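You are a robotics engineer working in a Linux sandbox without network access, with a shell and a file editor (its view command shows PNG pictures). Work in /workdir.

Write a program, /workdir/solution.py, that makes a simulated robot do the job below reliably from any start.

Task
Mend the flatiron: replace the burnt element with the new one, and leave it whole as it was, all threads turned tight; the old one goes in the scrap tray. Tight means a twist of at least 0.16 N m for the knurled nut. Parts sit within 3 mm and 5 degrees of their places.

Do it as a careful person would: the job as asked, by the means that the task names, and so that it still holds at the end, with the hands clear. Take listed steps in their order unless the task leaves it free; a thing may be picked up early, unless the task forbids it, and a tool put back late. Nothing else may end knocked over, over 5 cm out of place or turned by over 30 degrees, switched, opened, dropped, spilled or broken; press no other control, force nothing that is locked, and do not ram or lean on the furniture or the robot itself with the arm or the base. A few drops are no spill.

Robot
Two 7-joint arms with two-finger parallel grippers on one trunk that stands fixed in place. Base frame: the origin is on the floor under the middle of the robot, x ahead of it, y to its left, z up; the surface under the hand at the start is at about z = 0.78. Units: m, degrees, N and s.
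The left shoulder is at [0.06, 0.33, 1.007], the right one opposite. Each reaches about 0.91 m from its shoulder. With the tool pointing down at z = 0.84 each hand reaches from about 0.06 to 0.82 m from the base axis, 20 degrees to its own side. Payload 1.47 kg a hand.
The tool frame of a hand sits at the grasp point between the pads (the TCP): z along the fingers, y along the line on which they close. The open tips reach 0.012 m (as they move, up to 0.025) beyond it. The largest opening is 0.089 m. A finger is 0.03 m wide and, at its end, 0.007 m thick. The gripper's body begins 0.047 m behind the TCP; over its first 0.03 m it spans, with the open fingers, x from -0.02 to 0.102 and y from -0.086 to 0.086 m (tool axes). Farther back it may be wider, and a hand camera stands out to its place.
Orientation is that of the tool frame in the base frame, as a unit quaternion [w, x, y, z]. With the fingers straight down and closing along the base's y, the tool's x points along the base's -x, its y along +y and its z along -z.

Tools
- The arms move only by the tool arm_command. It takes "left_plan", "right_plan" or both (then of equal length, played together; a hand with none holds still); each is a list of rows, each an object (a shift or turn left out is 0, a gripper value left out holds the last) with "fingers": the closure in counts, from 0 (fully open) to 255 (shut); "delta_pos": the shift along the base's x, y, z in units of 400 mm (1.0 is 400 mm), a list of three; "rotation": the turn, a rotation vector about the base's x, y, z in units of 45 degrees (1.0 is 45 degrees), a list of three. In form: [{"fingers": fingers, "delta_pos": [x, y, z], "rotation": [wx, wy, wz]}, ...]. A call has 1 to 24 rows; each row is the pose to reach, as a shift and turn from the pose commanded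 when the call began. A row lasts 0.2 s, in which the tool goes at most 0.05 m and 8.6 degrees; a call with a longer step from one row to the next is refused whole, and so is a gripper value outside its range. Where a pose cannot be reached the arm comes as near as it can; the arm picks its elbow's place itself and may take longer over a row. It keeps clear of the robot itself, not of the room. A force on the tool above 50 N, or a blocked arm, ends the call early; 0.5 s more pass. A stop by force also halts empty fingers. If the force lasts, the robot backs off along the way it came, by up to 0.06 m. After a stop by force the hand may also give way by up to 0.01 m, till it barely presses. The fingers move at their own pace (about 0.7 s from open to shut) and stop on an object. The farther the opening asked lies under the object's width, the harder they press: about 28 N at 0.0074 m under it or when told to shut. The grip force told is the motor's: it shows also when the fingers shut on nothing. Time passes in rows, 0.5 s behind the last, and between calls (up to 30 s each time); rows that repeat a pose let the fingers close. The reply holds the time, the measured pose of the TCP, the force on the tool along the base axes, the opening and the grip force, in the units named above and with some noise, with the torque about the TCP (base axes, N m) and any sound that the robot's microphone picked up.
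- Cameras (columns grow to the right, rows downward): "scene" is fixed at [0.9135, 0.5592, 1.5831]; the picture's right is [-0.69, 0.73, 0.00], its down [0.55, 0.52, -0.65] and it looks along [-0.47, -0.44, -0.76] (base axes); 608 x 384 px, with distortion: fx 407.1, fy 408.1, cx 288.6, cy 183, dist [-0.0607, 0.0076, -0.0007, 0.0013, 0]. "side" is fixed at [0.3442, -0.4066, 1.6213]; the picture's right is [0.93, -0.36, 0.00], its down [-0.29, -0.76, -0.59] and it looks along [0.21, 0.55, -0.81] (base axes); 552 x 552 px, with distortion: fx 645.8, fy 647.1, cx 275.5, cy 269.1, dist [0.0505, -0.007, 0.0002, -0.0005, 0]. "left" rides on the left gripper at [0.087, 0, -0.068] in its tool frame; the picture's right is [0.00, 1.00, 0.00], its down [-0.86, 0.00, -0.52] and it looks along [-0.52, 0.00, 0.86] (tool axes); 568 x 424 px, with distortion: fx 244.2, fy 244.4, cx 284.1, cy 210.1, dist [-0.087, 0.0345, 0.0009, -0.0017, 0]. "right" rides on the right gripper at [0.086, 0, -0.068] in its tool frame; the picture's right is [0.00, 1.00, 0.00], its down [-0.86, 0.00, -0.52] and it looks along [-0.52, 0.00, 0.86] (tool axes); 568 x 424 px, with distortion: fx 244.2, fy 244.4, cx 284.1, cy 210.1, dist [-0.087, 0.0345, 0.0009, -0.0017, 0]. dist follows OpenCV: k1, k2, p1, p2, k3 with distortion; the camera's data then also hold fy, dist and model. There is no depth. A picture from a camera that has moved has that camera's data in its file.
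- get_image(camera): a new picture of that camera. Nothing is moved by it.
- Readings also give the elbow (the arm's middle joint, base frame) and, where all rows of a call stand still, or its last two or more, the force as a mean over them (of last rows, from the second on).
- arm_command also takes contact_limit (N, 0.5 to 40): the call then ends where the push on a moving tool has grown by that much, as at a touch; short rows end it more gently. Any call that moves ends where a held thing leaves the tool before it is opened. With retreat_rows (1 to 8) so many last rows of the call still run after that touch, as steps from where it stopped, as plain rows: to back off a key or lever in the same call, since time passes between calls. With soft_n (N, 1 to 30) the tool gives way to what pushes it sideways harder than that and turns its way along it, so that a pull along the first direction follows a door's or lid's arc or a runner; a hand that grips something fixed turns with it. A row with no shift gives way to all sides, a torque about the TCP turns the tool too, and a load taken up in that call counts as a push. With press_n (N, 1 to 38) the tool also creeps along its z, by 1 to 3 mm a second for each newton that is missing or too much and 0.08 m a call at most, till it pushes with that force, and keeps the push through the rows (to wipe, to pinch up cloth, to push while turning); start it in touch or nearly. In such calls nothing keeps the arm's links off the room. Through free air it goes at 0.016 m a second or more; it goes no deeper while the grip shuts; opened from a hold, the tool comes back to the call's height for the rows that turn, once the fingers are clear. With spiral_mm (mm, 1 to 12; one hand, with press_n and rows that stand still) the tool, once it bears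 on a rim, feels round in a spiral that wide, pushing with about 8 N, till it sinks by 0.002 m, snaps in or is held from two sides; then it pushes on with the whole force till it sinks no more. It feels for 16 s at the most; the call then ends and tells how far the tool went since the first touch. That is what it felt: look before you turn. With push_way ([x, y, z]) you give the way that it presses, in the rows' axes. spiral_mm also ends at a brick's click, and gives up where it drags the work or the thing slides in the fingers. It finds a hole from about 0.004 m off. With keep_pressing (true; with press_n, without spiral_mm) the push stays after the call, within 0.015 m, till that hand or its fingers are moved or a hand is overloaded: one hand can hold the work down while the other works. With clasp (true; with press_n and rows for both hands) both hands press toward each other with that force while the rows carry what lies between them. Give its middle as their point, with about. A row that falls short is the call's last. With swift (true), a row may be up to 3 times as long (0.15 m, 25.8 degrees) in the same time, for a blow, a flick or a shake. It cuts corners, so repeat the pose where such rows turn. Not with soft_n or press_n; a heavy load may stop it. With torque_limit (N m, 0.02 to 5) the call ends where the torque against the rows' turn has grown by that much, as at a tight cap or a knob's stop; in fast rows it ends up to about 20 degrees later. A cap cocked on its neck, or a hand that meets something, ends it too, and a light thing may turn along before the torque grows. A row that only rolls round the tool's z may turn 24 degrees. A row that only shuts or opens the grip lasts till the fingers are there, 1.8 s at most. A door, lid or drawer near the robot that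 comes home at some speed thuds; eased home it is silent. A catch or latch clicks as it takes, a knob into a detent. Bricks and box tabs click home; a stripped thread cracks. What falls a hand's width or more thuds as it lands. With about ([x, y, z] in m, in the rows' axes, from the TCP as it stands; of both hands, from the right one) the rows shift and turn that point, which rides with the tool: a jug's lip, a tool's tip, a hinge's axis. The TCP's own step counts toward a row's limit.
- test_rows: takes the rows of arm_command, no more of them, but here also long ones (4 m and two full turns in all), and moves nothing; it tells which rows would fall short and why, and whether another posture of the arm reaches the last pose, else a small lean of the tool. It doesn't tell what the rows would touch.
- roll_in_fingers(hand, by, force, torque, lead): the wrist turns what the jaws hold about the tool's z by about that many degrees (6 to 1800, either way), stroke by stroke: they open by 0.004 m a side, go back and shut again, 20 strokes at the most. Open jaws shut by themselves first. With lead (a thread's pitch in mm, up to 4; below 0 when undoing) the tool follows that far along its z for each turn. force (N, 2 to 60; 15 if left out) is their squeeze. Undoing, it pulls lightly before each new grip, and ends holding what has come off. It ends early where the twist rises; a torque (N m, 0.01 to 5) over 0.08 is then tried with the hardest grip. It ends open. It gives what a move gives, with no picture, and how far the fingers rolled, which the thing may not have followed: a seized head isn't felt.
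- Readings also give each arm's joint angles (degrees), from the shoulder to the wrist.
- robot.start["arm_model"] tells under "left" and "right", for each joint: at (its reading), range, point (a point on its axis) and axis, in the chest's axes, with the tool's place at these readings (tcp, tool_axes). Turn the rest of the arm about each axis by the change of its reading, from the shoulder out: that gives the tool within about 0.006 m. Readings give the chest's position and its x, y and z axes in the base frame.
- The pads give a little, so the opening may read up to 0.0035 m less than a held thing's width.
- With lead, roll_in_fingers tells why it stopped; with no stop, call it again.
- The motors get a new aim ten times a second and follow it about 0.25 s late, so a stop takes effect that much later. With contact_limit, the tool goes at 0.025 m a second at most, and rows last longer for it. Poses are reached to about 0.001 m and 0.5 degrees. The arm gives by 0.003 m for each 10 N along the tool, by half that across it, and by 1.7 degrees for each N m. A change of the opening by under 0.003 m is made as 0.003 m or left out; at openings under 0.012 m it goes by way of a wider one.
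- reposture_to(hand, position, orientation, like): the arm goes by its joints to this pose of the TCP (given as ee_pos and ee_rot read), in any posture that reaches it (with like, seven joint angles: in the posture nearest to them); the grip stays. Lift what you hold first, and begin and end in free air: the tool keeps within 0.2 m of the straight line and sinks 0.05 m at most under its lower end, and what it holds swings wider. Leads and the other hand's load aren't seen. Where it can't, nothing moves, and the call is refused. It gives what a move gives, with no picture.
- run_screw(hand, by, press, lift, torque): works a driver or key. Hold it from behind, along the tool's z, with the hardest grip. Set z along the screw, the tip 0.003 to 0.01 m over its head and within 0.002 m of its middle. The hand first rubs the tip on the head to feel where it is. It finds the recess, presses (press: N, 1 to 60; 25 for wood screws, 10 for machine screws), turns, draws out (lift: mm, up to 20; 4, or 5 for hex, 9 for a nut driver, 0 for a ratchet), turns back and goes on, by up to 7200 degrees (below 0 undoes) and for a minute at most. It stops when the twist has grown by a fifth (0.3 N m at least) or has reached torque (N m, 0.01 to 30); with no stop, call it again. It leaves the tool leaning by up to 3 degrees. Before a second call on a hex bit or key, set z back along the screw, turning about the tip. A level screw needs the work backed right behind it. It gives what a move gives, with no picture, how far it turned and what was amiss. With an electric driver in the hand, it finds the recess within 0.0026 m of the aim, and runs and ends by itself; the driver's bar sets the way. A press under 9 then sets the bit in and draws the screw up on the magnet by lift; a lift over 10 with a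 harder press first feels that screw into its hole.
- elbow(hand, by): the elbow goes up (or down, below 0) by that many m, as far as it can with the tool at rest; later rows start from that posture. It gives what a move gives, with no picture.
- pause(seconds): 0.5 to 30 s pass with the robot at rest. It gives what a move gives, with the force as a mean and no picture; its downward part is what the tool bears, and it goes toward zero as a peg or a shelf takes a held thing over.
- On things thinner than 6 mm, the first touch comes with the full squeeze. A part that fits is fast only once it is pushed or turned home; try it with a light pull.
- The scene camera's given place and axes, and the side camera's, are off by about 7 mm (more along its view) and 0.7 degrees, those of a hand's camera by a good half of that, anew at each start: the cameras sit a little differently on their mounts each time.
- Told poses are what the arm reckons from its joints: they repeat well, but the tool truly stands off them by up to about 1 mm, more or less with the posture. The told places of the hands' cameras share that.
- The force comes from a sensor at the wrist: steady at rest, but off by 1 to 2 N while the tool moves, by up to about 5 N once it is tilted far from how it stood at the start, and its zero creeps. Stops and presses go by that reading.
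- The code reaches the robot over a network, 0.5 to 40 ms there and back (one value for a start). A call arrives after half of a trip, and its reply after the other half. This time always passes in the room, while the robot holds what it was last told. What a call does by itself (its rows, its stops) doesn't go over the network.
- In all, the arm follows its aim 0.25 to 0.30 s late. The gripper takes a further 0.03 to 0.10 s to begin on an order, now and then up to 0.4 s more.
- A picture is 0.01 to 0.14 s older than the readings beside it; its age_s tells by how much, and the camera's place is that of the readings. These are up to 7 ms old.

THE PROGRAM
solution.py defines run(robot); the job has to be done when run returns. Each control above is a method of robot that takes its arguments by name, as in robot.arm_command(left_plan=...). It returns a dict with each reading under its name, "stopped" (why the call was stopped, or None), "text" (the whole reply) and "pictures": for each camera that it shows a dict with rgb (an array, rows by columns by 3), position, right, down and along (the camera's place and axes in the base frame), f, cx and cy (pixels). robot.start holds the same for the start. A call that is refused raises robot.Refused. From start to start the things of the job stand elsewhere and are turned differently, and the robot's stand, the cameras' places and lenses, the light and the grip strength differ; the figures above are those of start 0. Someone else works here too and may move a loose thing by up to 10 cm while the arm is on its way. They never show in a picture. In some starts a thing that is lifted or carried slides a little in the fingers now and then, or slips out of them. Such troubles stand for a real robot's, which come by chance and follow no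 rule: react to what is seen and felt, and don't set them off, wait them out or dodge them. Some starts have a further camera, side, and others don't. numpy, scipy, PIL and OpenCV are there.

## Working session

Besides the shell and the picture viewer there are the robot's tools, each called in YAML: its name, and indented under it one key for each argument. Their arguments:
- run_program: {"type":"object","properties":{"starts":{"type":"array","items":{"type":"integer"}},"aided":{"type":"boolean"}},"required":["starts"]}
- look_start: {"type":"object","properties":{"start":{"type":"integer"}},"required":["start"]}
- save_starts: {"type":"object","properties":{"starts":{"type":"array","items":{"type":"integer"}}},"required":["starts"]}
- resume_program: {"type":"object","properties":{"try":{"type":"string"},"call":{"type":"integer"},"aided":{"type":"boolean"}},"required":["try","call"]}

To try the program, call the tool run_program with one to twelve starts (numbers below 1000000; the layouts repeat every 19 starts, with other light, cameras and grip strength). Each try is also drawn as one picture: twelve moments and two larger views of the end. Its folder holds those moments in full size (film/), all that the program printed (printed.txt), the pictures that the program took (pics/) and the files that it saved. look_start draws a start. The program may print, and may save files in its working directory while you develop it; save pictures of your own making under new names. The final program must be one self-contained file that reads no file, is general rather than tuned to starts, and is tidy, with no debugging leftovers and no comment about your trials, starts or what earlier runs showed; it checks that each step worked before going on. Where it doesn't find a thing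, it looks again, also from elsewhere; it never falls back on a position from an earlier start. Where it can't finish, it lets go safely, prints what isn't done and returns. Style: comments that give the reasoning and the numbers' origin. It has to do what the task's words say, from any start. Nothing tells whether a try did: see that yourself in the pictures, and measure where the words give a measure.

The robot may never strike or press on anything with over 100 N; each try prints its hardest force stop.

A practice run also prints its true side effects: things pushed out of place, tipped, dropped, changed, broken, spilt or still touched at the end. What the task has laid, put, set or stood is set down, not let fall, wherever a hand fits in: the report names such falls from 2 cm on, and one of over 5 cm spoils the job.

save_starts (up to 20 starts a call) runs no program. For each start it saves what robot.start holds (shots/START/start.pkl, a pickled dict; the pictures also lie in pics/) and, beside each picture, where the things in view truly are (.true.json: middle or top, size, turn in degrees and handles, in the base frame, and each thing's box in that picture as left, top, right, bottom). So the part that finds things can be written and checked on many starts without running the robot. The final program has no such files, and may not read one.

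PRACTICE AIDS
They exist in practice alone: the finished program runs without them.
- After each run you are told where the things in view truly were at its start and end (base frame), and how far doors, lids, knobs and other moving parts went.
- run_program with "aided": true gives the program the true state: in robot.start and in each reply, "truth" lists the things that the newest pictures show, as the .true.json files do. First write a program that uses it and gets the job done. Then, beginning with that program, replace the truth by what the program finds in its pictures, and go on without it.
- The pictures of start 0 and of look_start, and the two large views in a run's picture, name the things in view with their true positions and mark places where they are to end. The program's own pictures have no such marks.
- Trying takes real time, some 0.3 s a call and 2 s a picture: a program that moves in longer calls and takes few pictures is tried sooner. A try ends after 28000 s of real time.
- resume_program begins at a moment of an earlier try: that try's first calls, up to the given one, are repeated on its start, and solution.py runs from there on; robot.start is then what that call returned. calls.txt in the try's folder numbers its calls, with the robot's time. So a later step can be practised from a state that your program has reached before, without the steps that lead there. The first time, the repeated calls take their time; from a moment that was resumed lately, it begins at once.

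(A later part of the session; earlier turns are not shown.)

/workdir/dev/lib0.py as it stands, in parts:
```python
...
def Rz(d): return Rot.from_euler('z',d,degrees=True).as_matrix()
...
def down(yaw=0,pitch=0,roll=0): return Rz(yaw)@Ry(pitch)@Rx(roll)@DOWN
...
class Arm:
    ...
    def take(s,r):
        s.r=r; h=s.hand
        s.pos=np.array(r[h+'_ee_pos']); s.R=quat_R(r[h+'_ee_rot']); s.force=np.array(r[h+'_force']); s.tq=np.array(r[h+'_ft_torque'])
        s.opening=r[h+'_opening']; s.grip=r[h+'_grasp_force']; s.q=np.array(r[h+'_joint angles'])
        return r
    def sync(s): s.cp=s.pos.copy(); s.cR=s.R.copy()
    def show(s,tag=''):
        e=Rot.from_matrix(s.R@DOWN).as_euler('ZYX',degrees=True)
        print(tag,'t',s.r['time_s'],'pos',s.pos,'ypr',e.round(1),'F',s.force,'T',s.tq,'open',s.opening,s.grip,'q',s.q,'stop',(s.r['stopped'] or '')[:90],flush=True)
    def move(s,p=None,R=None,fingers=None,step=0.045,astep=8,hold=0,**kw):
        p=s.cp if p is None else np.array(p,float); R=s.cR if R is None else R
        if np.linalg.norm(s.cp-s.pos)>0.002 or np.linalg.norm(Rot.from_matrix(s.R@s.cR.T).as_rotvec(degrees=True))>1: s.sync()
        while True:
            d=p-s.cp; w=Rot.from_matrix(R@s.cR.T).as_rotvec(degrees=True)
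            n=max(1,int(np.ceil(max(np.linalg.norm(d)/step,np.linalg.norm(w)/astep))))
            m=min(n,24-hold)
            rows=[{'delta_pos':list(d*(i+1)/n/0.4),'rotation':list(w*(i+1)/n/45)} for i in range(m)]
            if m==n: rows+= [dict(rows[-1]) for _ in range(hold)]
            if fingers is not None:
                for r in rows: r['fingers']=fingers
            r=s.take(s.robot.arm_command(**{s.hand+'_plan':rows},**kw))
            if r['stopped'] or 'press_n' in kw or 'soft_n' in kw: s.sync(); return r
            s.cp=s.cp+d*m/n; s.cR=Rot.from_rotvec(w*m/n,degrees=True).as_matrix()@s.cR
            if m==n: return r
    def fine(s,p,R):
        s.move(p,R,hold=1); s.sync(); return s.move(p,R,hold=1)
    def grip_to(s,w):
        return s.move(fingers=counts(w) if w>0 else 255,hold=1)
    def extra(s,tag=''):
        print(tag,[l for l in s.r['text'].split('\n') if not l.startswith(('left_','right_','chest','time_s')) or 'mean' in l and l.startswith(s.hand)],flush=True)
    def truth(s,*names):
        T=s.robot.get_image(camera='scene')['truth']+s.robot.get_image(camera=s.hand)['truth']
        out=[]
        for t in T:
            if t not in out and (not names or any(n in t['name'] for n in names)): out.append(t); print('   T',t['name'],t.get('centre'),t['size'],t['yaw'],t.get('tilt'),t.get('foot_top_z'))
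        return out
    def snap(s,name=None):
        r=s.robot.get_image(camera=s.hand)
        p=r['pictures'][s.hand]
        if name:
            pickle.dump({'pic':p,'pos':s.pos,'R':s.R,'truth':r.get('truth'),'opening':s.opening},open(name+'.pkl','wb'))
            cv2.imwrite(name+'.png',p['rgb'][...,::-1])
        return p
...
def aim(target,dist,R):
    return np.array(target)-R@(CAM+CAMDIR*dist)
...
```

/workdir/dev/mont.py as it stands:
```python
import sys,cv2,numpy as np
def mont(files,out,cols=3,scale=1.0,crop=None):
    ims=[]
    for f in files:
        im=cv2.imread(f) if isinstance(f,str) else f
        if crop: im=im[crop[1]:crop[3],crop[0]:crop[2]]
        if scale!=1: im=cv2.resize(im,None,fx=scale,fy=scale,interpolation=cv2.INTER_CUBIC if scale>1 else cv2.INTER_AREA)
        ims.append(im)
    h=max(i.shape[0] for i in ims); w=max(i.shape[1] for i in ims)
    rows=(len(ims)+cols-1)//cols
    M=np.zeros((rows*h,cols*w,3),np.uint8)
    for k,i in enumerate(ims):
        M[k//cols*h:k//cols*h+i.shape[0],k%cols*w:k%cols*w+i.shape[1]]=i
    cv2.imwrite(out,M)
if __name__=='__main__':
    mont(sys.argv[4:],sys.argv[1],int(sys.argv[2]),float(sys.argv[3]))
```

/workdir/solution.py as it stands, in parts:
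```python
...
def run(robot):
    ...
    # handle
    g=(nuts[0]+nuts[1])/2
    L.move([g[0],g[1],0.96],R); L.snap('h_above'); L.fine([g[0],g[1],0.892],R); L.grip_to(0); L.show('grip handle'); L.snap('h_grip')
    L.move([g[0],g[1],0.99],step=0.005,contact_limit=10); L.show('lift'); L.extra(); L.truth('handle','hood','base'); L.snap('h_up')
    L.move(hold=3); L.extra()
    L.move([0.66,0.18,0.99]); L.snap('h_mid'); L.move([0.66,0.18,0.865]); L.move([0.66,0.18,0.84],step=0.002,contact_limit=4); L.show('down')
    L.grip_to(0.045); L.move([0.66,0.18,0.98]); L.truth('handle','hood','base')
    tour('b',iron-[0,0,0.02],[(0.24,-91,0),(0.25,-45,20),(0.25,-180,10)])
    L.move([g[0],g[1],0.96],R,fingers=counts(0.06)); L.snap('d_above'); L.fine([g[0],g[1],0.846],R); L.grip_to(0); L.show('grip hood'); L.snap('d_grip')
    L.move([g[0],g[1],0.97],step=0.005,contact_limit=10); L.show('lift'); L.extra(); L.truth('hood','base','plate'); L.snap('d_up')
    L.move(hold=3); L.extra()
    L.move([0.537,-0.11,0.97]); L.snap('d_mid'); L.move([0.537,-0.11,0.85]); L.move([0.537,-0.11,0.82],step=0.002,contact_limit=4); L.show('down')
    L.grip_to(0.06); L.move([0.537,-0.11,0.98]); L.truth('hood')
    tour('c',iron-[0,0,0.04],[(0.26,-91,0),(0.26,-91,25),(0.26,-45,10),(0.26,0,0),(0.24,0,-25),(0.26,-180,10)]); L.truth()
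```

View /workdir/v/a.png

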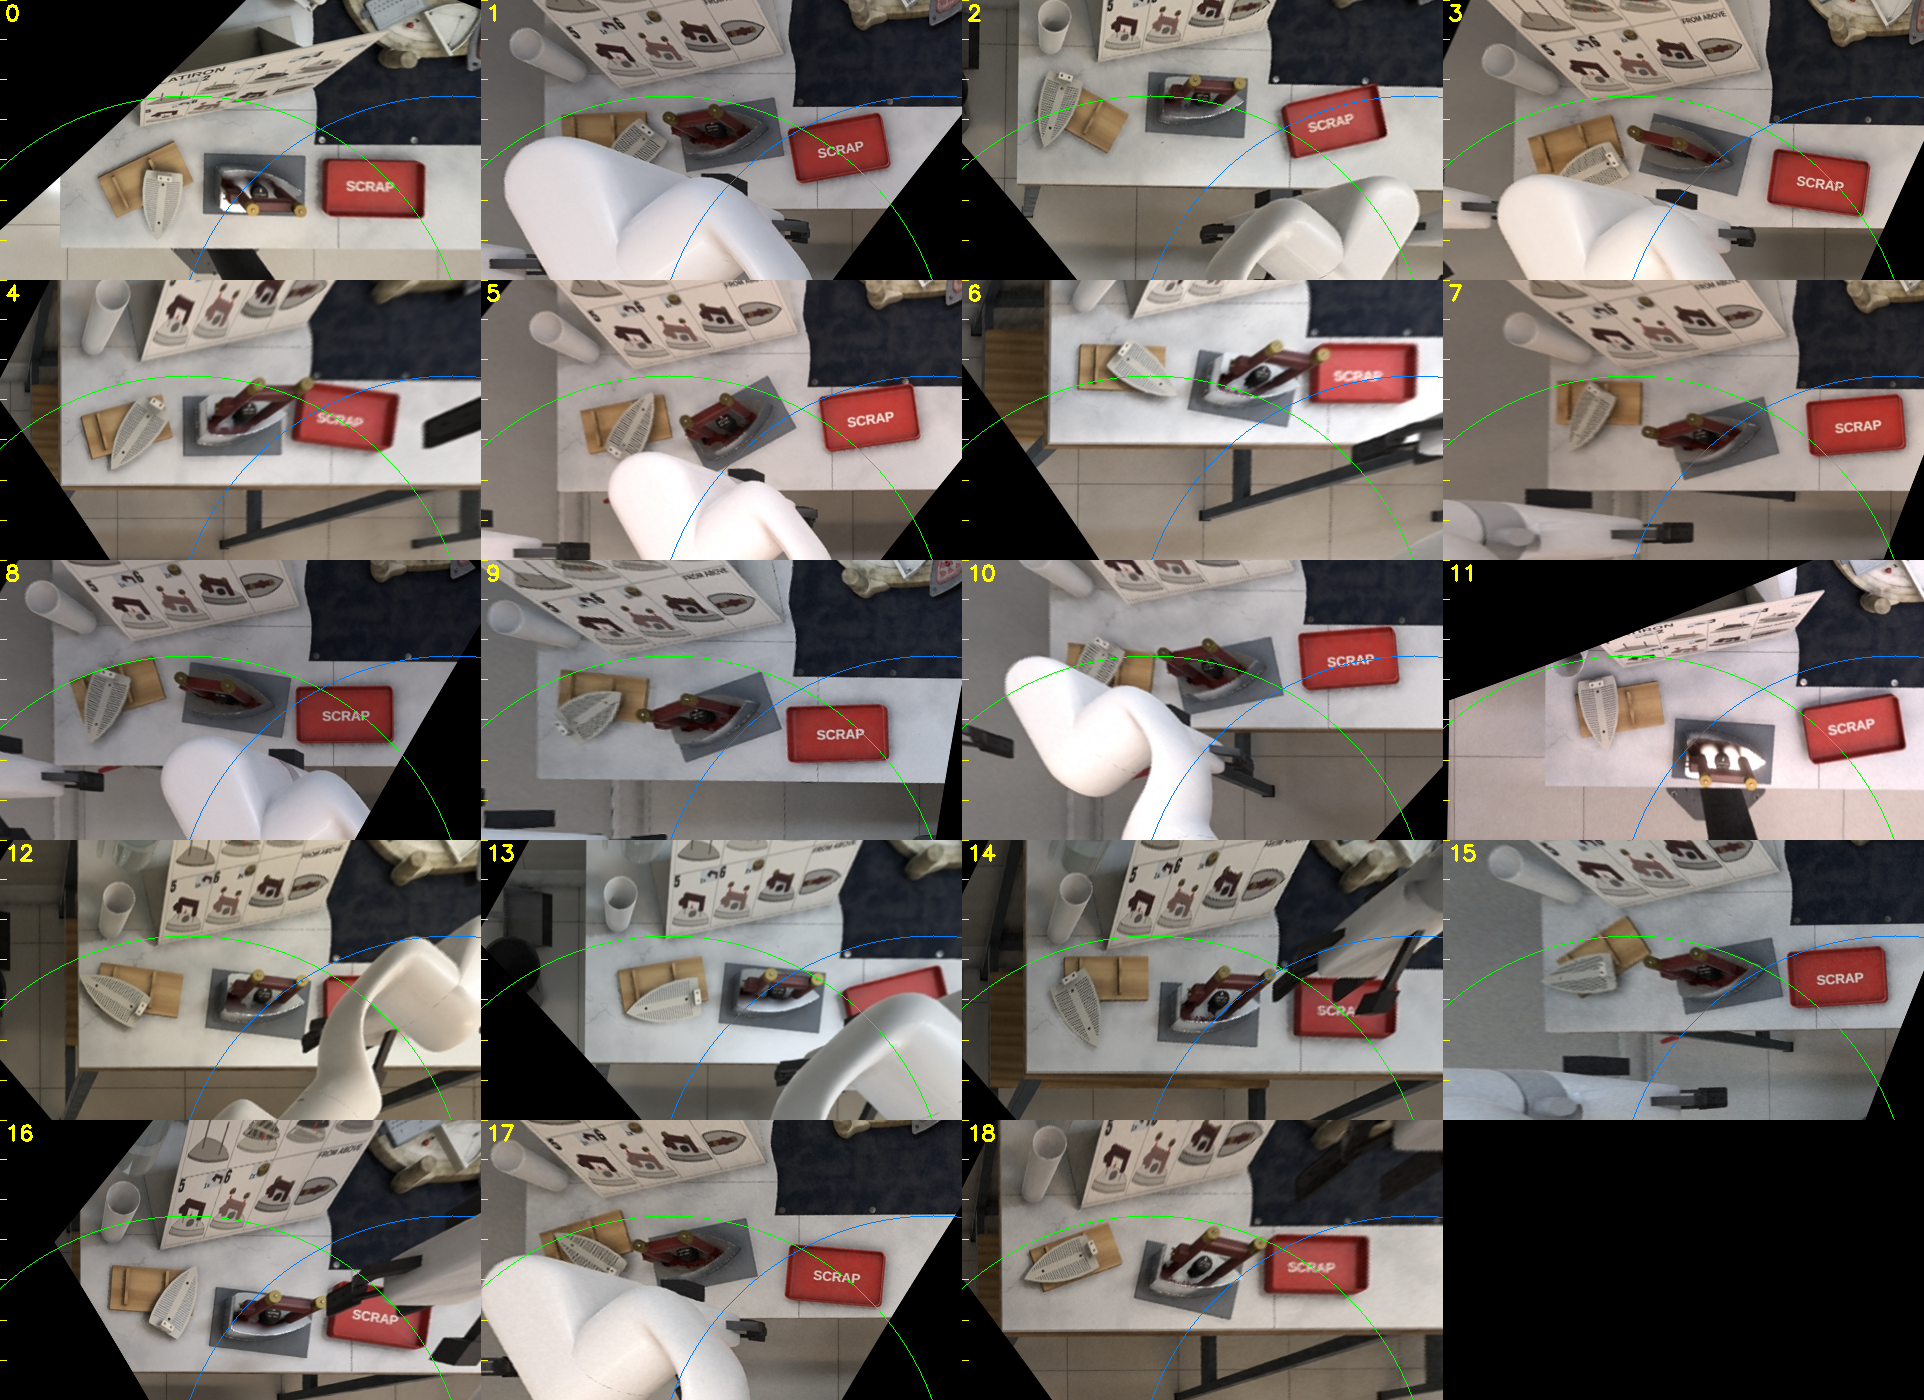

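```bash
cd /workdir; cat >> dev/lib0.py <<'E'
class Kin:
    def __init__(s,start,hand):
        m=start['arm_model'][hand]; s.at=np.array(m['at']); s.lim=np.array(m['range']); 
        c=np.array(start['chest position']); A=np.array(start['chest axes']).T
        s.pt=np.array(m['point'])@A.T+c; s.ax=np.array(m['axis'])@A.T; s.ax/=np.linalg.norm(s.ax,axis=1)[:,None]
        s.tcp=A@np.array(m['tcp'])+c; s.R0=A@Rot.from_matrix(np.array(m['tool_axes']).T).as_matrix()
    def fk(s,q):
        R=np.eye(3); t=np.zeros(3); P=[];W=[]
        for i in range(7):
            P.append(R@s.pt[i]+t); W.append(R@s.ax[i])
            Ri=cv2.Rodrigues(s.ax[i]*np.radians(q[i]-s.at[i]))[0]
            t=t+R@(s.pt[i]-Ri@s.pt[i]); R=R@Ri
        p=R@s.tcp+t; P=np.array(P); W=np.array(W)
        return p,R@s.R0,np.vstack([np.cross(W,p-P).T,W.T])
    def ik(s,p,R,q0):
        q=np.array(q0,float)
        for it in range(60):
            a,B,J=s.fk(q); e=np.r_[p-a,cv2.Rodrigues(R@B.T)[0].ravel()*0.3]; J[3:]*=0.3
            if np.linalg.norm(e)<1e-4: return q
            dq=np.degrees(J.T@np.linalg.solve(J@J.T+1e-4*np.eye(6),e)); dq*=min(1,25/np.abs(dq).max())
            q=np.clip(q+dq,s.lim[:,0],s.lim[:,1])
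        return None
E
cat > dev/e5.py <<'E'
def q_(R): 
    x,y,z,w=Rot.from_matrix(R).as_quat(); return [w,x,y,z]
def run(robot):
    L=Arm(robot,'left')
    yaw=-91; iron=np.array([0.539,0.17,0.843]); g=np.array([0.5393,0.1795,0])
    R=down(yaw); ax=Rz(yaw)[:,0]; Z=np.array([0,0,1.])
    def tour(tag,tg,views):
        for i,(d,y,pt) in enumerate(views):
            Rv=down(y,pt); p=aim(tg,d,Rv); L.move(p,Rv,fingers=0); L.snap('%s%02d'%(tag,i))
    def tr(r): print(r['text'][-600:])
    tr(robot.test_rows(left_plan=[{'delta_pos':[0,-0.29/0.4,0]},{'delta_pos':[0,-0.29/0.4,-0.12/0.4]}]))
    L.take(robot.reposture_to(hand='left',position=list(g+0.98*Z),orientation=q_(R),like=[17,10,0,105,0,65,108])); L.sync(); L.show('repost'); L.extra()
    r=robot.test_rows(left_plan=[{'delta_pos':[0,-0.29/0.4,0]},{'delta_pos':[0,-0.29/0.4,-0.12/0.4]},{'delta_pos':[0.5,-0.29/0.4,-0.12/0.4]}]); tr(r); print({k:v for k,v in r.items() if k not in('truth','text')})
    ok=False
    for z in [0.846,0.8445,0.8435]:
        L.grip_to(0.06); L.fine(g+z*Z,R); L.grip_to(0); L.show('grip hood')
        for i in range(4):
            r=L.move(L.cp+0.003*Z,hold=2); L.show(' up'); L.truth('hood')
            if r['stopped']: break
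        if L.opening>0.02:
            r=L.move(g+0.96*Z,step=0.005,contact_limit=10); L.show('lift')
            if not r['stopped']: ok=True; break
    if not ok: L.grip_to(0.06); L.move(g+0.98*Z); return
    L.move(hold=3); L.extra(); L.snap('d_up'); L.truth()
    L.move([0.537,-0.11,0.96]); L.snap('d_mid'); L.move([0.537,-0.11,0.85]); L.move([0.537,-0.11,0.82],step=0.002,contact_limit=4); L.show('down')
    L.grip_to(0.06); L.move([0.537,-0.11,0.98]); L.truth('hood')
    tour('c',iron-[0,0,0.04],[(0.26,-91,0),(0.26,-91,25),(0.26,-45,10),(0.26,0,0),(0.26,0,-25),(0.26,-180,10)]); L.move(g+0.98*Z,R); L.truth(); L.show()
E
cat dev/lib0.py dev/e5.py > solution.py
```

```text
(no output)
```

resume_program:
  try: "runs/005_start0"
  call: 124
  aided: true

```text
start 0: the program ran to its end; ended at 516 s after 47 calls; force stops 0; side effects: none; picture: runs/006_start0/film.png
truly, at the start (base frame, m): flatiron base middle [0.539, 0.17, 0.843], turned -91.0 degrees; new element middle [0.489, 0.404, 0.8], turned 176.0 degrees; chrome hood middle [0.539, 0.17, 0.812], turned -91.0 degrees; red flatiron handle middle [0.54, 0.189, 0.853], turned -91.0 degrees; knurled nut middle [0.54, 0.23, 0.894], turned -91.0 degrees; knurled nut middle [0.538, 0.13, 0.894], turned -91.0 degrees; scrap top [0.537, -0.113, 0.784], turned -91.0 degrees; element rest middle [0.553, 0.438, 0.788], turned -65.0 degrees; scrap tray middle [0.537, -0.113, 0.791], turned -91.0 degrees; grey silicone mat middle [0.539, 0.17, 0.782], turned -91.0 degrees
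truly, at the end (base frame, m): flatiron base middle [0.539, 0.17, 0.843], turned -91.0 degrees; new element middle [0.489, 0.404, 0.8], turned 176.0 degrees; pressure plate middle [0.539, 0.162, 0.805], turned -91.0 degrees; chrome hood middle [0.538, -0.12, 0.804], turned -91.0 degrees; red flatiron handle middle [0.66, 0.19, 0.815], turned -91.0 degrees; knurled nut middle [0.421, 0.12, 0.786], turned -90.0 degrees; knurled nut middle [0.421, 0.061, 0.786], turned -92.0 degrees; burnt element middle [0.539, 0.171, 0.8], turned -91.0 degrees; scrap top [0.537, -0.113, 0.784], turned -91.0 degrees; grey silicone mat middle [0.539, 0.17, 0.782], turned -91.0 degrees; flatiron leaflet middle [0.82, 0.267, 0.913], turned -78.0 degrees; element rest middle [0.553, 0.438, 0.788], turned -65.0 degrees; scrap tray middle [0.537, -0.113, 0.791], turned -91.0 degrees
truly, parts that move: large fibre router front antenna turns from 4 (shut) to 95 (open) degrees: 4.4 at the start, 4.4 to 4.4 on the way, 4.4 at the end; large fibre router power button slides from 0 (shut) to 2 (open) mm: -0 at the start, -0 to -0 on the way, -0 at the end; bit case lid turns from 0 (shut) to 165 (open) degrees: -0 at the start, -0 to -0 on the way, -0 at the end
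4, 0.016] 176.0 8 [0.777, 0.822]
   T pressure plate [0.539, 0.162, 0.805] [0.159, 0.09, 0.02] -91.0 0 [0.794, 0.815]
   T chrome hood [0.54, 0.17, 0.926] [0.198, 0.107, 0.04] -91.0 0 [0.906, 0.947]
   T red flatiron handle [0.66, 0.19, 0.815] [0.145, 0.026, 0.07] -91.0 0 [0.78, 0.85]
   T knurled nut [0.421, 0.12, 0.786] [0.026, 0.025, 0.012] -90.0 0 [0.78, 0.792]
   T knurled nut [0.421, 0.061, 0.786] [0.026, 0.025, 0.012] -92.0 0 [0.78, 0.792]
   T burnt element [0.539, 0.171, 0.8] [0.183, 0.094, 0.016] -91.0 0 [0.792, 0.808]
   T scrap None [0.229, 0.129] -91.0 None None
   T grey silicone mat [0.539, 0.17, 0.782] [0.25, 0.15, 0.004] -91.0 0 [0.78, 0.784]
   T flatiron leaflet [0.82, 0.267, 0.913] [0.42, 0.193, 0.265] -78.0 0 [0.78, 1.045]
   T element rest [0.553, 0.438, 0.788] [0.21, 0.11, 0.016] -65.0 0 [0.78, 0.796]
   T scrap tray [0.537, -0.113, 0.791] [0.235, 0.135, 0.022] -91.0 0 [0.78, 0.802]
down t 492.5 pos [ 0.5374 -0.1101  0.8376] ypr [-90.6  -0.3   0. ] F [-0.5 -0.1  0.4] T [-0.04 -0.08  0.  ] open 0.0372 28.0 q [ 39.4  42.6   4.6  77.3  -3.4  60.  133.8] stop stopped in row 10 (left hand): the force on the tool changed by as much as was asked; the 
   T chrome hood [0.538, -0.12, 0.804] [0.198, 0.107, 0.04] -91.0 0 [0.784, 0.824]
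   T flatiron base [0.539, 0.17, 0.843] [0.199, 0.108, 0.118] -91.0 0 [0.784, 0.902]
   T new element [0.489, 0.404, 0.8] [0.183, 0.094, 0.016] 176.0 8 [0.777, 0.822]
   T pressure plate [0.539, 0.162, 0.805] [0.159, 0.09, 0.02] -91.0 0 [0.794, 0.815]
   T chrome hood [0.538, -0.12, 0.804] [0.198, 0.107, 0.04] -91.0 0 [0.784, 0.824]
   T red flatiron handle [0.66, 0.19, 0.815] [0.145, 0.026, 0.07] -91.0 0 [0.78, 0.85]
   T knurled nut [0.421, 0.12, 0.786] [0.026, 0.025, 0.012] -90.0 0 [0.78, 0.792]
   T knurled nut [0.421, 0.061, 0.786] [0.026, 0.025, 0.012] -92.0 0 [0.78, 0.792]
   T burnt element [0.539, 0.171, 0.8] [0.183, 0.094, 0.016] -91.0 0 [0.792, 0.808]
   T scrap None [0.229, 0.129] -91.0 None None
   T grey silicone mat [0.539, 0.17, 0.782] [0.25, 0.15, 0.004] -91.0 0 [0.78, 0.784]
   T flatiron leaflet [0.82, 0.267, 0.913] [0.42, 0.193, 0.265] -78.0 0 [0.78, 1.045]
   T element rest [0.553, 0.438, 0.788] [0.21, 0.11, 0.016] -65.0 0 [0.78, 0.796]
   T scrap tray [0.537, -0.113, 0.791] [0.235, 0.135, 0.022] -91.0 0 [0.78, 0.802]
 t 515.8 pos [0.5389 0.1799 0.9804] ypr [-91.1   0.1   0.2] F [-0.3  0.   0. ] T [-0.01 -0.04 -0.01] open 0.0887 0.1 q [  85.    63.6 -104.4  103.    60.8   96.5   65.6] stop
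```

```bash
cd /workdir; R=$(ls -d runs/* | tail -1); echo $R; cut -c1-620 $R/printed.txt | head -50; wc -l $R/calls.txt
```

```text
runs/006_start0
left hand would fall short: row 1, 2 (row 1: joint 1 at its end (1 is at the shoulder); short by 0.05 m and 0.0 degrees; another posture of the arm reaches the last pose)
repost t 470.4 pos [0.5394 0.1799 0.9804] ypr [-91.1   0.1   0.2] F [-0.3 -0.6  0. ] T [ 0.07 -0.04  0.  ] open 0.0601 0.0 q [ 20.2   5.6  -2.9 108.1   0.1  66.2 106.2] stop 
 []
left hand would fall short: row 3 (row 3: the arm is stretched; short by 0.113 m and 0.0 degrees; no clear posture reaches the last pose from here)
{'stopped': None, 'left hand would fall short': 'row 3 (row 3: the arm is stretched; short by 0.113 m and 0.0 degrees; no clear posture reaches the last pose from here)', 'pictures': {}}
grip hood t 475.1 pos [0.5391 0.1791 0.8461] ypr [-90.6  -0.3   0. ] F [-0.7 -0.5  0.3] T [ 0.05 -0.12 -0.02] open 0.0372 27.8 q [ 19.9  15.   -2.6 119.3   1.3  45.6 105.8] stop 
 up t 476.2 pos [0.5391 0.1792 0.8486] ypr [-90.6  -0.2   0.1] F [-0.3 -0.8 -1.4] T [ 0.1  -0.03 -0.01] open 0.0372 27.5 q [ 19.9  14.7  -2.6 119.2   1.3  46.  105.8] stop 
   T chrome hood [0.54, 0.17, 0.815] [0.198, 0.107, 0.04] -91.0 0 [0.794, 0.835]
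 up t 477.5 pos [0.539  0.1792 0.8512] ypr [-90.6  -0.2   0.1] F [-0.6 -0.5 -1.8] T [ 0.05 -0.06 -0.01] open 0.0372 27.6 q [ 19.9  14.5  -2.6 119.1   1.3  46.3 105.8] stop 
   T chrome hood [0.54, 0.17, 0.817] [0.198, 0.107, 0.04] -91.0 0 [0.797, 0.838]
 up t 478.8 pos [0.5392 0.1793 0.8549] ypr [-90.6  -0.2   0.1] F [-0.6 -0.4 -1.5] T [ 0.05 -0.09 -0.02] open 0.0372 27.8 q [ 19.9  14.1  -2.7 118.9   1.3  46.8 105.9] stop 
   T chrome hood [0.54, 0.17, 0.821] [0.198, 0.107, 0.04] -91.0 0 [0.801, 0.841]
 up t 480.0 pos [0.539  0.1794 0.8584] ypr [-90.6  -0.2   0.1] F [-0.4 -0.7 -1.5] T [ 0.08 -0.05 -0.01] open 0.0372 27.7 q [ 19.9  13.8  -2.7 118.7   1.2  47.4 105.9] stop 
   T chrome hood [0.54, 0.17, 0.824] [0.198, 0.107, 0.04] -91.0 0 [0.804, 0.845]
lift t 485.0 pos [0.5392 0.1798 0.9601] ypr [-90.6  -0.2   0.1] F [-0.4 -0.8 -1.3] T [ 0.09 -0.04 -0.01] open 0.0372 27.7 q [ 19.9   6.4  -2.7 110.4   0.6  63.  106.3] stop 
 ['left_mean force: [-0.64, -0.6, -1.21]', "left joints allow a turn about the tool's z of: [280.0, -70.0]"]
   T flatiron base [0.539, 0.17, 0.843] [0.199, 0.108, 0.118] -91.0 0 [0.784, 0.902]
   T new element [0.489, 0.404, 0.8] [0.183, 0.094, 0.016] 176.0 8 [0.777, 0.822]
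   T pressure plate [0.539, 0.162, 0.805] [0.159, 0.09, 0.02] -91.0 0 [0.794, 0.815]
   T chrome hood [0.54, 0.17, 0.926] [0.198, 0.107, 0.04] -91.0 0 [0.906, 0.947]
   T red flatiron handle [0.66, 0.19, 0.815] [0.145, 0.026, 0.07] -91.0 0 [0.78, 0.85]
   T knurled nut [0.421, 0.12, 0.786] [0.026, 0.025, 0.012] -90.0 0 [0.78, 0.792]
   T knurled nut [0.421, 0.061, 0.786] [0.026, 0.025, 0.012] -92.0 0 [0.78, 0.792]
   T burnt element [0.539, 0.171, 0.8] [0.183, 0.094, 0.016] -91.0 0 [0.792, 0.808]
   T scrap None [0.229, 0.129] -91.0 None None
   T grey silicone mat [0.539, 0.17, 0.782] [0.25, 0.15, 0.004] -91.0 0 [0.78, 0.784]
   T flatiron leaflet [0.82, 0.267, 0.913] [0.42, 0.193, 0.265] -78.0 0 [0.78, 1.045]
   T element rest [0.553, 0.438, 0.788] [0.21, 0.11, 0.016] -65.0 0 [0.78, 0.796]
   T scrap tray [0.537, -0.113, 0.791] [0.235, 0.135, 0.022] -91.0 0 [0.78, 0.802]
down t 492.5 pos [ 0.5374 -0.1101  0.8376] ypr [-90.6  -0.3   0. ] F [-0.5 -0.1  0.4] T [-0.04 -0.08  0.  ] open 0.0372 28.0 q [ 39.4  42.6   4.6  77.3  -3.4  60.  133.8] stop stopped in row 10 (left hand): the force on the tool changed by as much as was asked; the 
   T chrome hood [0.538, -0.12, 0.804] [0.198, 0.107, 0.04] -91.0 0 [0.784, 0.824]
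   T flatiron base [0.539, 0.17, 0.843] [0.199, 0.108, 0.118] -91.0 0 [0.784, 0.902]
   T new element [0.489, 0.404, 0.8] [0.183, 0.094, 0.016] 176.0 8 [0.777, 0.822]
   T pressure plate [0.539, 0.162, 0.805] [0.159, 0.09, 0.02] -91.0 0 [0.794, 0.815]
   T chrome hood [0.538, -0.12, 0.804] [0.198, 0.107, 0.04] -91.0 0 [0.784, 0.824]
   T red flatiron handle [0.66, 0.19, 0.815] [0.145, 0.026, 0.07] -91.0 0 [0.78, 0.85]
   T knurled nut [0.421, 0.12, 0.786] [0.026, 0.025, 0.012] -90.0 0 [0.78, 0.792]
   T knurled nut [0.421, 0.061, 0.786] [0.026, 0.025, 0.012] -92.0 0 [0.78, 0.792]
   T burnt element [0.539, 0.171, 0.8] [0.183, 0.094, 0.016] -91.0 0 [0.792, 0.808]
   T scrap None [0.229, 0.129] -91.0 None None
   T grey silicone mat [0.539, 0.17, 0.782] [0.25, 0.15, 0.004] -91.0 0 [0.78, 0.784]
   T flatiron leaflet [0.82, 0.267, 0.913] [0.42, 0.193, 0.265] -78.0 0 [0.78, 1.045]
   T element rest [0.553, 0.438, 0.788] [0.21, 0.11, 0.016] -65.0 0 [0.78, 0.796]
   T scrap tray [0.537, -0.113, 0.791] [0.235, 0.135, 0.022] -91.0 0 [0.78, 0.802]
 t 515.8 pos [0.5389 0.1799 0.9804] ypr [-91.1   0.1   0.2] F [-0.3  0.   0. ] T [-0.01 -0.04 -0.01] open 0.0887 0.1 q [  85.    63.6 -104.4  103.    60.8   96.5   65.6] stop 
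171 runs/006_start0/calls.txt
```

```bash
cd /workdir; R=runs/006_start0; python3 - <<'E'
import sys; sys.path.insert(0,'dev')
from mont import *
R='runs/006_start0/'
mont([R+f+'.png' for f in ['c00','c01','c02','c03','c04','c05']],'v/a.png',3,2.0,(130,50,440,340))
mont([R+f+'.png' for f in ['d_up','d_mid']],'v/b.png',2,1.4)
E
```

```text
(no output)
```

View /workdir/v/a.png

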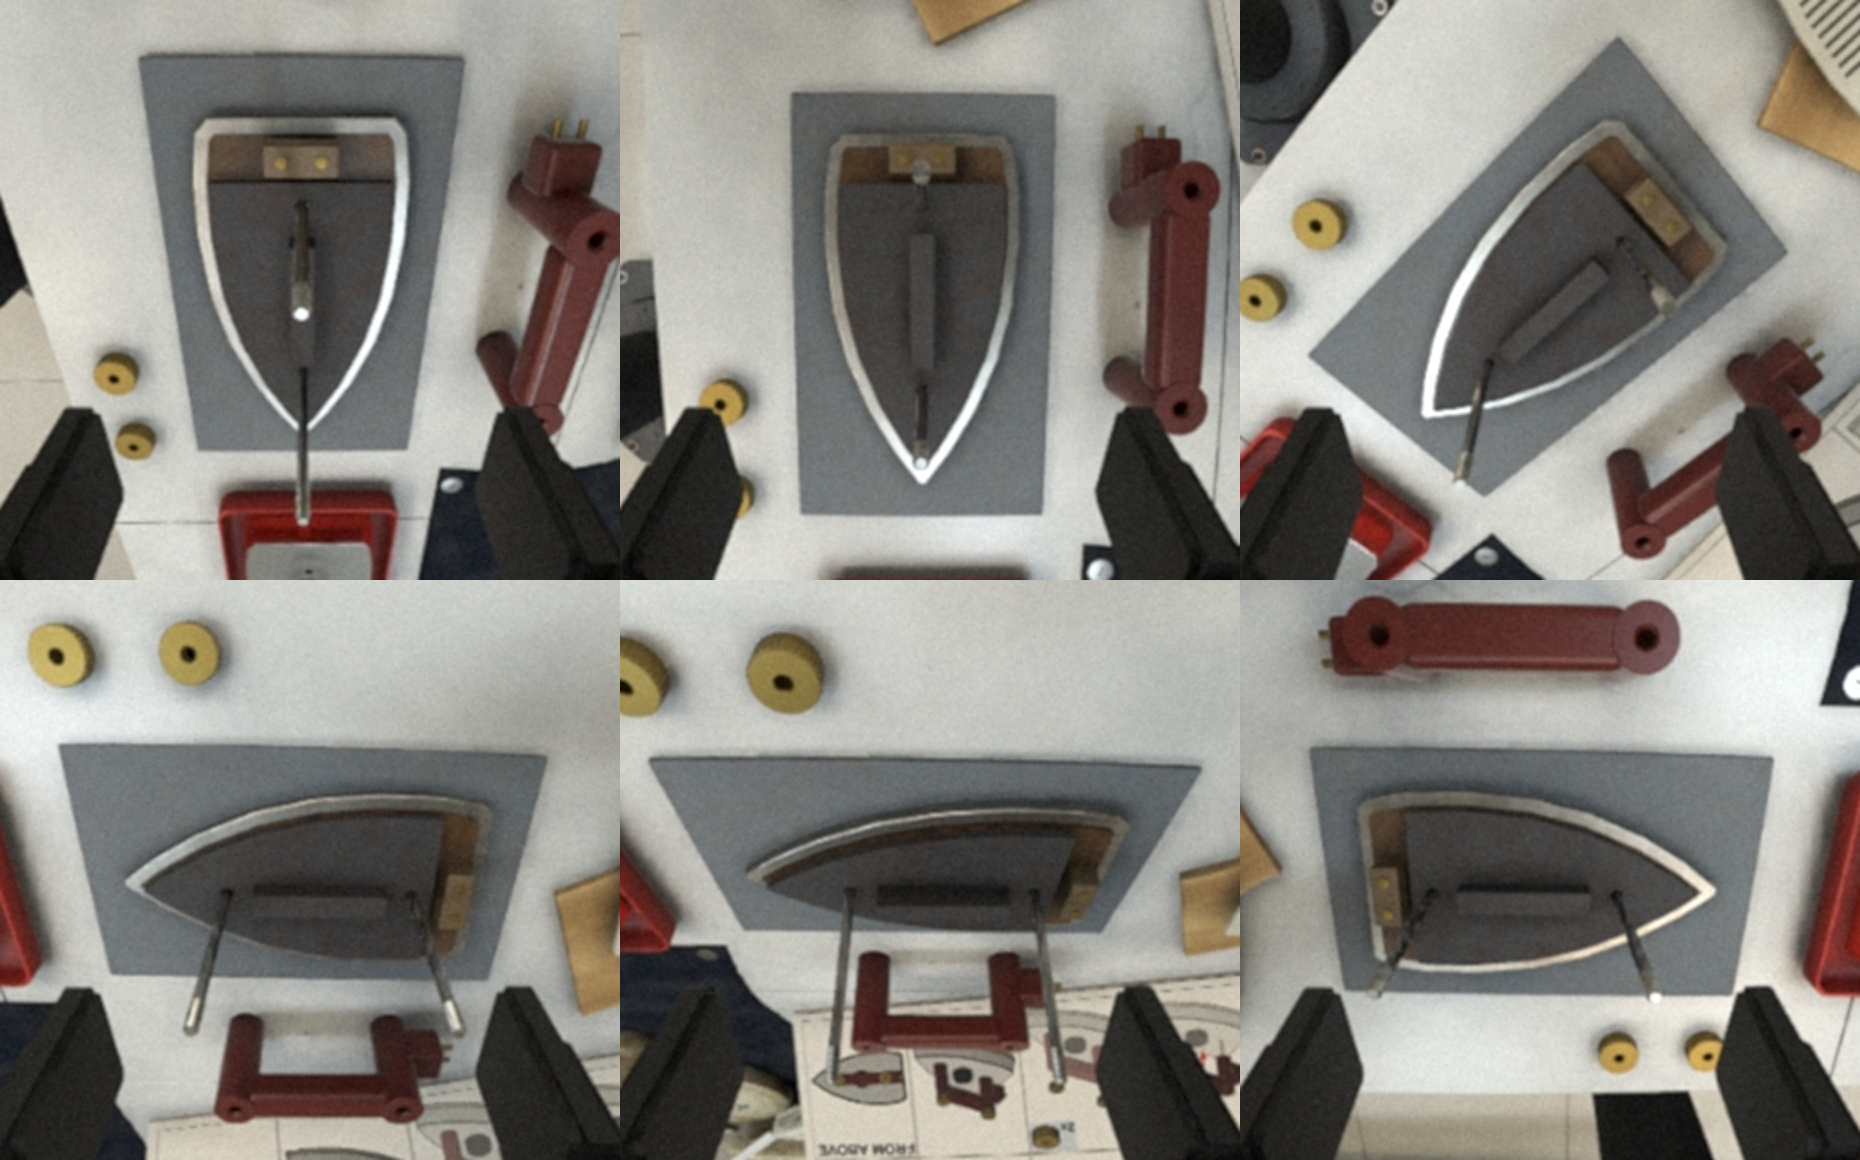

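View /workdir/v/b.png

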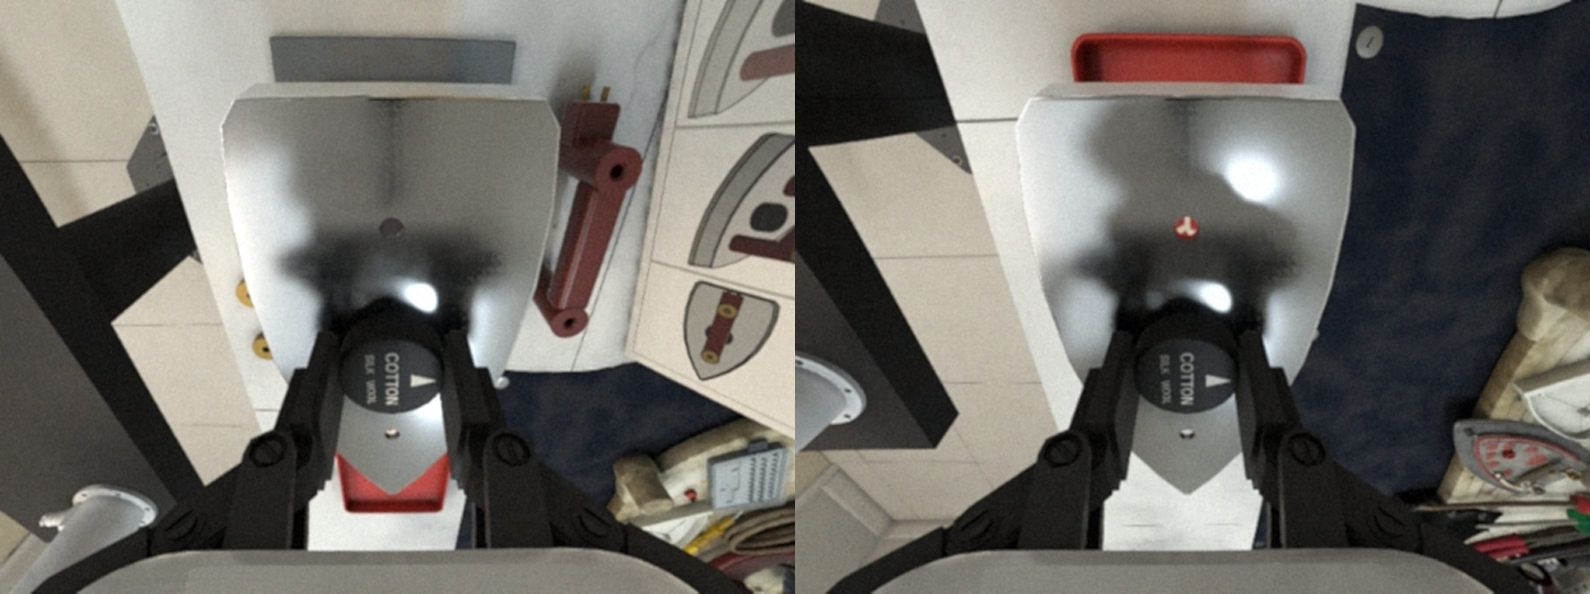

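```bash
cd /workdir; cat > dev/e6.py <<'E'
def q_(R): 
    x,y,z,w=Rot.from_matrix(R).as_quat(); return [w,x,y,z]
def run(robot):
    L=Arm(robot,'left')
    yaw=-91; iron=np.array([0.539,0.17,0.843]); g=np.array([0.5393,0.1795,0])
    R=down(yaw); ax=Rz(yaw)[:,0]; ay=Rz(yaw)[:,1]; Z=np.array([0,0,1.])
    def tour(tag,tg,views):
        for i,(d,y,pt) in enumerate(views):
            Rv=down(y,pt); p=aim(tg,d,Rv); L.move(p,Rv,fingers=0); L.snap('%s%02d'%(tag,i))
    def rep(p,R,q7): L.take(robot.reposture_to(hand='left',position=list(p),orientation=q_(R),like=[17,10,0,105,0,65,q7])); L.sync(); L.show('repost')
    def probe(p,R,offs,depth):
        for o in offs:
            q=p+(o[0]*ax+o[1]*ay)/1000
            L.fine(q,R); r=L.move(q-depth*Z,step=0.002,contact_limit=3); L.show('probe %s dz %.1f'%(o,1000*(L.pos[2]-q[2])))
            L.move(q+0.002*Z,step=0.004)
    rep(g+0.98*Z,R,108)
    L.grip_to(0.035); L.fine(g+0.87*Z,R); L.snap('p_above'); L.move(g+0.829*Z,step=0.005,contact_limit=4); L.show('plate down'); L.snap('p_at')
    L.grip_to(0); L.show('grip plate'); L.snap('p_grip')
    r=L.move(g+0.945*Z,step=0.005,contact_limit=10); L.show('lift')
    if r['stopped']: L.grip_to(0.035); L.move(g+0.98*Z); return
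    L.move(hold=3); L.extra(); L.snap('p_up'); L.truth('plate')
    probe(g+0.941*Z,R,[(0,0),(0,1),(0,2),(0,-1),(0,-2),(1,0),(2,0),(-1,0),(-2,0),(0,3),(3,0)],0.012); L.truth('plate','base')
    p=np.array([0.418,0.255,0]); L.move(L.cp+0.01*Z); L.move(p+0.955*Z); L.snap('p_mid'); L.move(p+0.825*Z); L.move(p+0.80*Z,step=0.002,contact_limit=4); L.show('down')
    L.grip_to(0.035); L.move(p+0.98*Z); L.truth('plate'); L.snap('p_parked')
    rep(g+0.98*Z,R,108)
    tour('e',iron-[0,0,0.04],[(0.26,-91,0),(0.26,-91,25),(0.26,-45,10),(0.26,-180,10),(0.26,-271,10)])
    e=g-0.083*ax; R2=down(yaw-180)
    L.move(e+0.98*Z,R2); rep(e+0.98*Z,R2,-72)
    L.grip_to(0.055); L.fine(e+0.87*Z,R2); L.snap('e2_above'); L.move(e+0.822*Z,step=0.005,contact_limit=3); L.show('el down nose-side'); L.snap('e2_at')
    L.move(e+0.95*Z); L.move(R=down(yaw-90)); L.move(R=R)
    L.fine(e+0.87*Z,R); L.snap('e1_above'); L.move(e+0.822*Z,step=0.005,contact_limit=3); L.show('el down heel-side'); L.snap('e1_at')
    L.grip_to(0); L.show('grip el'); L.snap('e1_grip'); z0=L.pos[2]
    r=L.move(e+(z0+0.117)*Z,step=0.005,contact_limit=10); L.show('lift')
    if r['stopped']: L.grip_to(0.055); L.move(e+0.98*Z); return
    L.move(hold=3); L.extra(); L.snap('e1_up'); L.truth('burnt')
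    for o in [(0,0),(0,1),(0,-1),(1,0),(-1,0),(0,2),(0,-2),(2,0),(-2,0)]:
        probe(e+(z0+0.115)*Z,R,[o],0.012); L.truth('burnt')
    L.snap('e1_end')
E
cat dev/lib0.py dev/e6.py > solution.py
```

```text
(no output)
```

resume_program:
  try: "runs/006_start0"
  call: 171
  aided: true

```text
start 0: the program ran to its end; ended at 682 s after 159 calls; force stops 0; side effects: di burnt is still touched; picture: runs/007_start0/film.png
truly, at the start (base frame, m): flatiron base middle [0.539, 0.17, 0.843], turned -91.0 degrees; new element middle [0.489, 0.404, 0.8], turned 176.0 degrees; chrome hood middle [0.539, 0.17, 0.812], turned -91.0 degrees; red flatiron handle middle [0.54, 0.189, 0.853], turned -91.0 degrees; knurled nut middle [0.54, 0.23, 0.894], turned -91.0 degrees; knurled nut middle [0.538, 0.13, 0.894], turned -91.0 degrees; scrap top [0.537, -0.113, 0.784], turned -91.0 degrees; element rest middle [0.553, 0.438, 0.788], turned -65.0 degrees; scrap tray middle [0.537, -0.113, 0.791], turned -91.0 degrees; grey silicone mat middle [0.539, 0.17, 0.782], turned -91.0 degrees
truly, at the end (base frame, m): flatiron base middle [0.538, 0.173, 0.843], turned -91.0 degrees; new element middle [0.489, 0.404, 0.8], turned 176.0 degrees; pressure plate middle [0.418, 0.238, 0.79], turned -91.0 degrees; chrome hood middle [0.538, -0.12, 0.804], turned -91.0 degrees; red flatiron handle middle [0.66, 0.19, 0.815], turned -91.0 degrees; knurled nut middle [0.421, 0.12, 0.786], turned -90.0 degrees; knurled nut middle [0.421, 0.061, 0.786], turned -92.0 degrees; burnt element middle [0.539, 0.174, 0.911], turned -91.0 degrees; scrap top [0.537, -0.113, 0.784], turned -91.0 degrees; grey silicone mat middle [0.539, 0.17, 0.782], turned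 -91.0 degrees; element rest middle [0.553, 0.438, 0.788], turned -65.0 degrees; flatiron leaflet middle [0.82, 0.267, 0.913], turned -78.0 degrees; plastic cup middle [0.73, 0.57, 0.83], turned -90.0 degrees; scrap tray middle [0.537, -0.113, 0.791], turned -91.0 degrees
truly, parts that move: bit case lid turns from 0 (shut) to 165 (open) degrees: -0 at the start, -0 to -0 on the way, -0 at the end
7 116.9  -0.2  58.1  97.4] stop stopped in row 4 (left hand): the force on the tool changed by as much as was asked; the c
   T burnt element [0.541, 0.171, 0.91] [0.183, 0.094, 0.016] -91.0 4 [0.895, 0.925]
probe (0, -1) dz -11.9 t 652.4 pos [0.5398 0.2625 0.925 ] ypr [-91.1   0.1  -0.1] F [ 0.5 -1.1  0.3] T [ 0.07 -0.07  0.07] open 0.0341 28.4 q [  9.7   5.4  -1.6 117.7   0.   57.1  96.8] stop 
   T burnt element [0.537, 0.172, 0.912] [0.183, 0.094, 0.016] -91.0 4 [0.897, 0.926]
probe (1, 0) dz -12.0 t 657.8 pos [0.5401 0.2612 0.9249] ypr [-90.8  -0.2   0.1] F [-1.1 -0.4 -0.4] T [ 0.09 -0.04 -0.1 ] open 0.0341 28.2 q [  9.6   5.3  -1.6 117.8   0.4  56.8  97.1] stop 
   T burnt element [0.539, 0.17, 0.911] [0.183, 0.094, 0.016] -91.0 4 [0.897, 0.925]
probe (-1, 0) dz -3.4 t 662.5 pos [0.5414 0.2632 0.9335] ypr [-91.   -0.2   0.1] F [-0.4 -1.8  0.6] T [ 0.14  0.03 -0.03] open 0.0341 28.2 q [  9.5   4.9  -1.7 116.8   0.4  58.1  96.6] stop stopped in row 4 (left hand): the force on the tool changed by as much as was asked; the c
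   T burnt element [0.54, 0.173, 0.912] [0.183, 0.094, 0.016] -91.0 4 [0.898, 0.926]
probe (0, 2) dz -2.8 t 666.8 pos [0.5423 0.2623 0.9341] ypr [-91.    0.1   0.2] F [-1.  -0.5  0.5] T [ 0.04  0.03 -0.15] open 0.0341 27.5 q [  9.6   5.   -1.6 116.6   0.   58.1  97.1] stop stopped in row 4 (left hand): the force on the tool changed by as much as was asked; the c
   T burnt element [0.542, 0.171, 0.911] [0.183, 0.094, 0.016] -91.0 4 [0.896, 0.926]
probe (0, -2) dz -2.7 t 671.1 pos [0.5379 0.2621 0.9342] ypr [-91.5   0.1  -0.1] F [ 0.7 -0.8  0.9] T [0.06 0.   0.07] open 0.0341 28.0 q [  9.6   4.5  -1.6 117.2   0.1  58.5  96.6] stop stopped in row 4 (left hand): the force on the tool changed by as much as was asked; the c
   T burnt element [0.536, 0.171, 0.91] [0.183, 0.094, 0.016] -92.0 4 [0.895, 0.924]
probe (2, 0) dz -12.6 t 676.0 pos [0.5401 0.2605 0.9243] ypr [-91.   -0.1  -0.1] F [-1.5  0.2  0.5] T [ 0.03  0.02 -0.19] open 0.0341 28.3 q [  9.6   5.5  -1.5 117.6   0.4  57.   97. ] stop 
   T burnt element [0.539, 0.17, 0.911] [0.183, 0.094, 0.016] -91.0 4 [0.897, 0.925]
probe (-2, 0) dz -3.2 t 680.8 pos [0.541  0.2649 0.9337] ypr [-91.   -0.3   0. ] F [-0.8 -1.5  0.2] T [ 0.06 -0.03 -0.03] open 0.0341 27.6 q [  9.3   4.9  -1.8 116.8   0.5  58.3  96.2] stop stopped in row 4 (left hand): the force on the tool changed by as much as was asked; the c
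   T burnt element [0.539, 0.174, 0.911] [0.183, 0.094, 0.016] -91.0 4 [0.896, 0.926]
```

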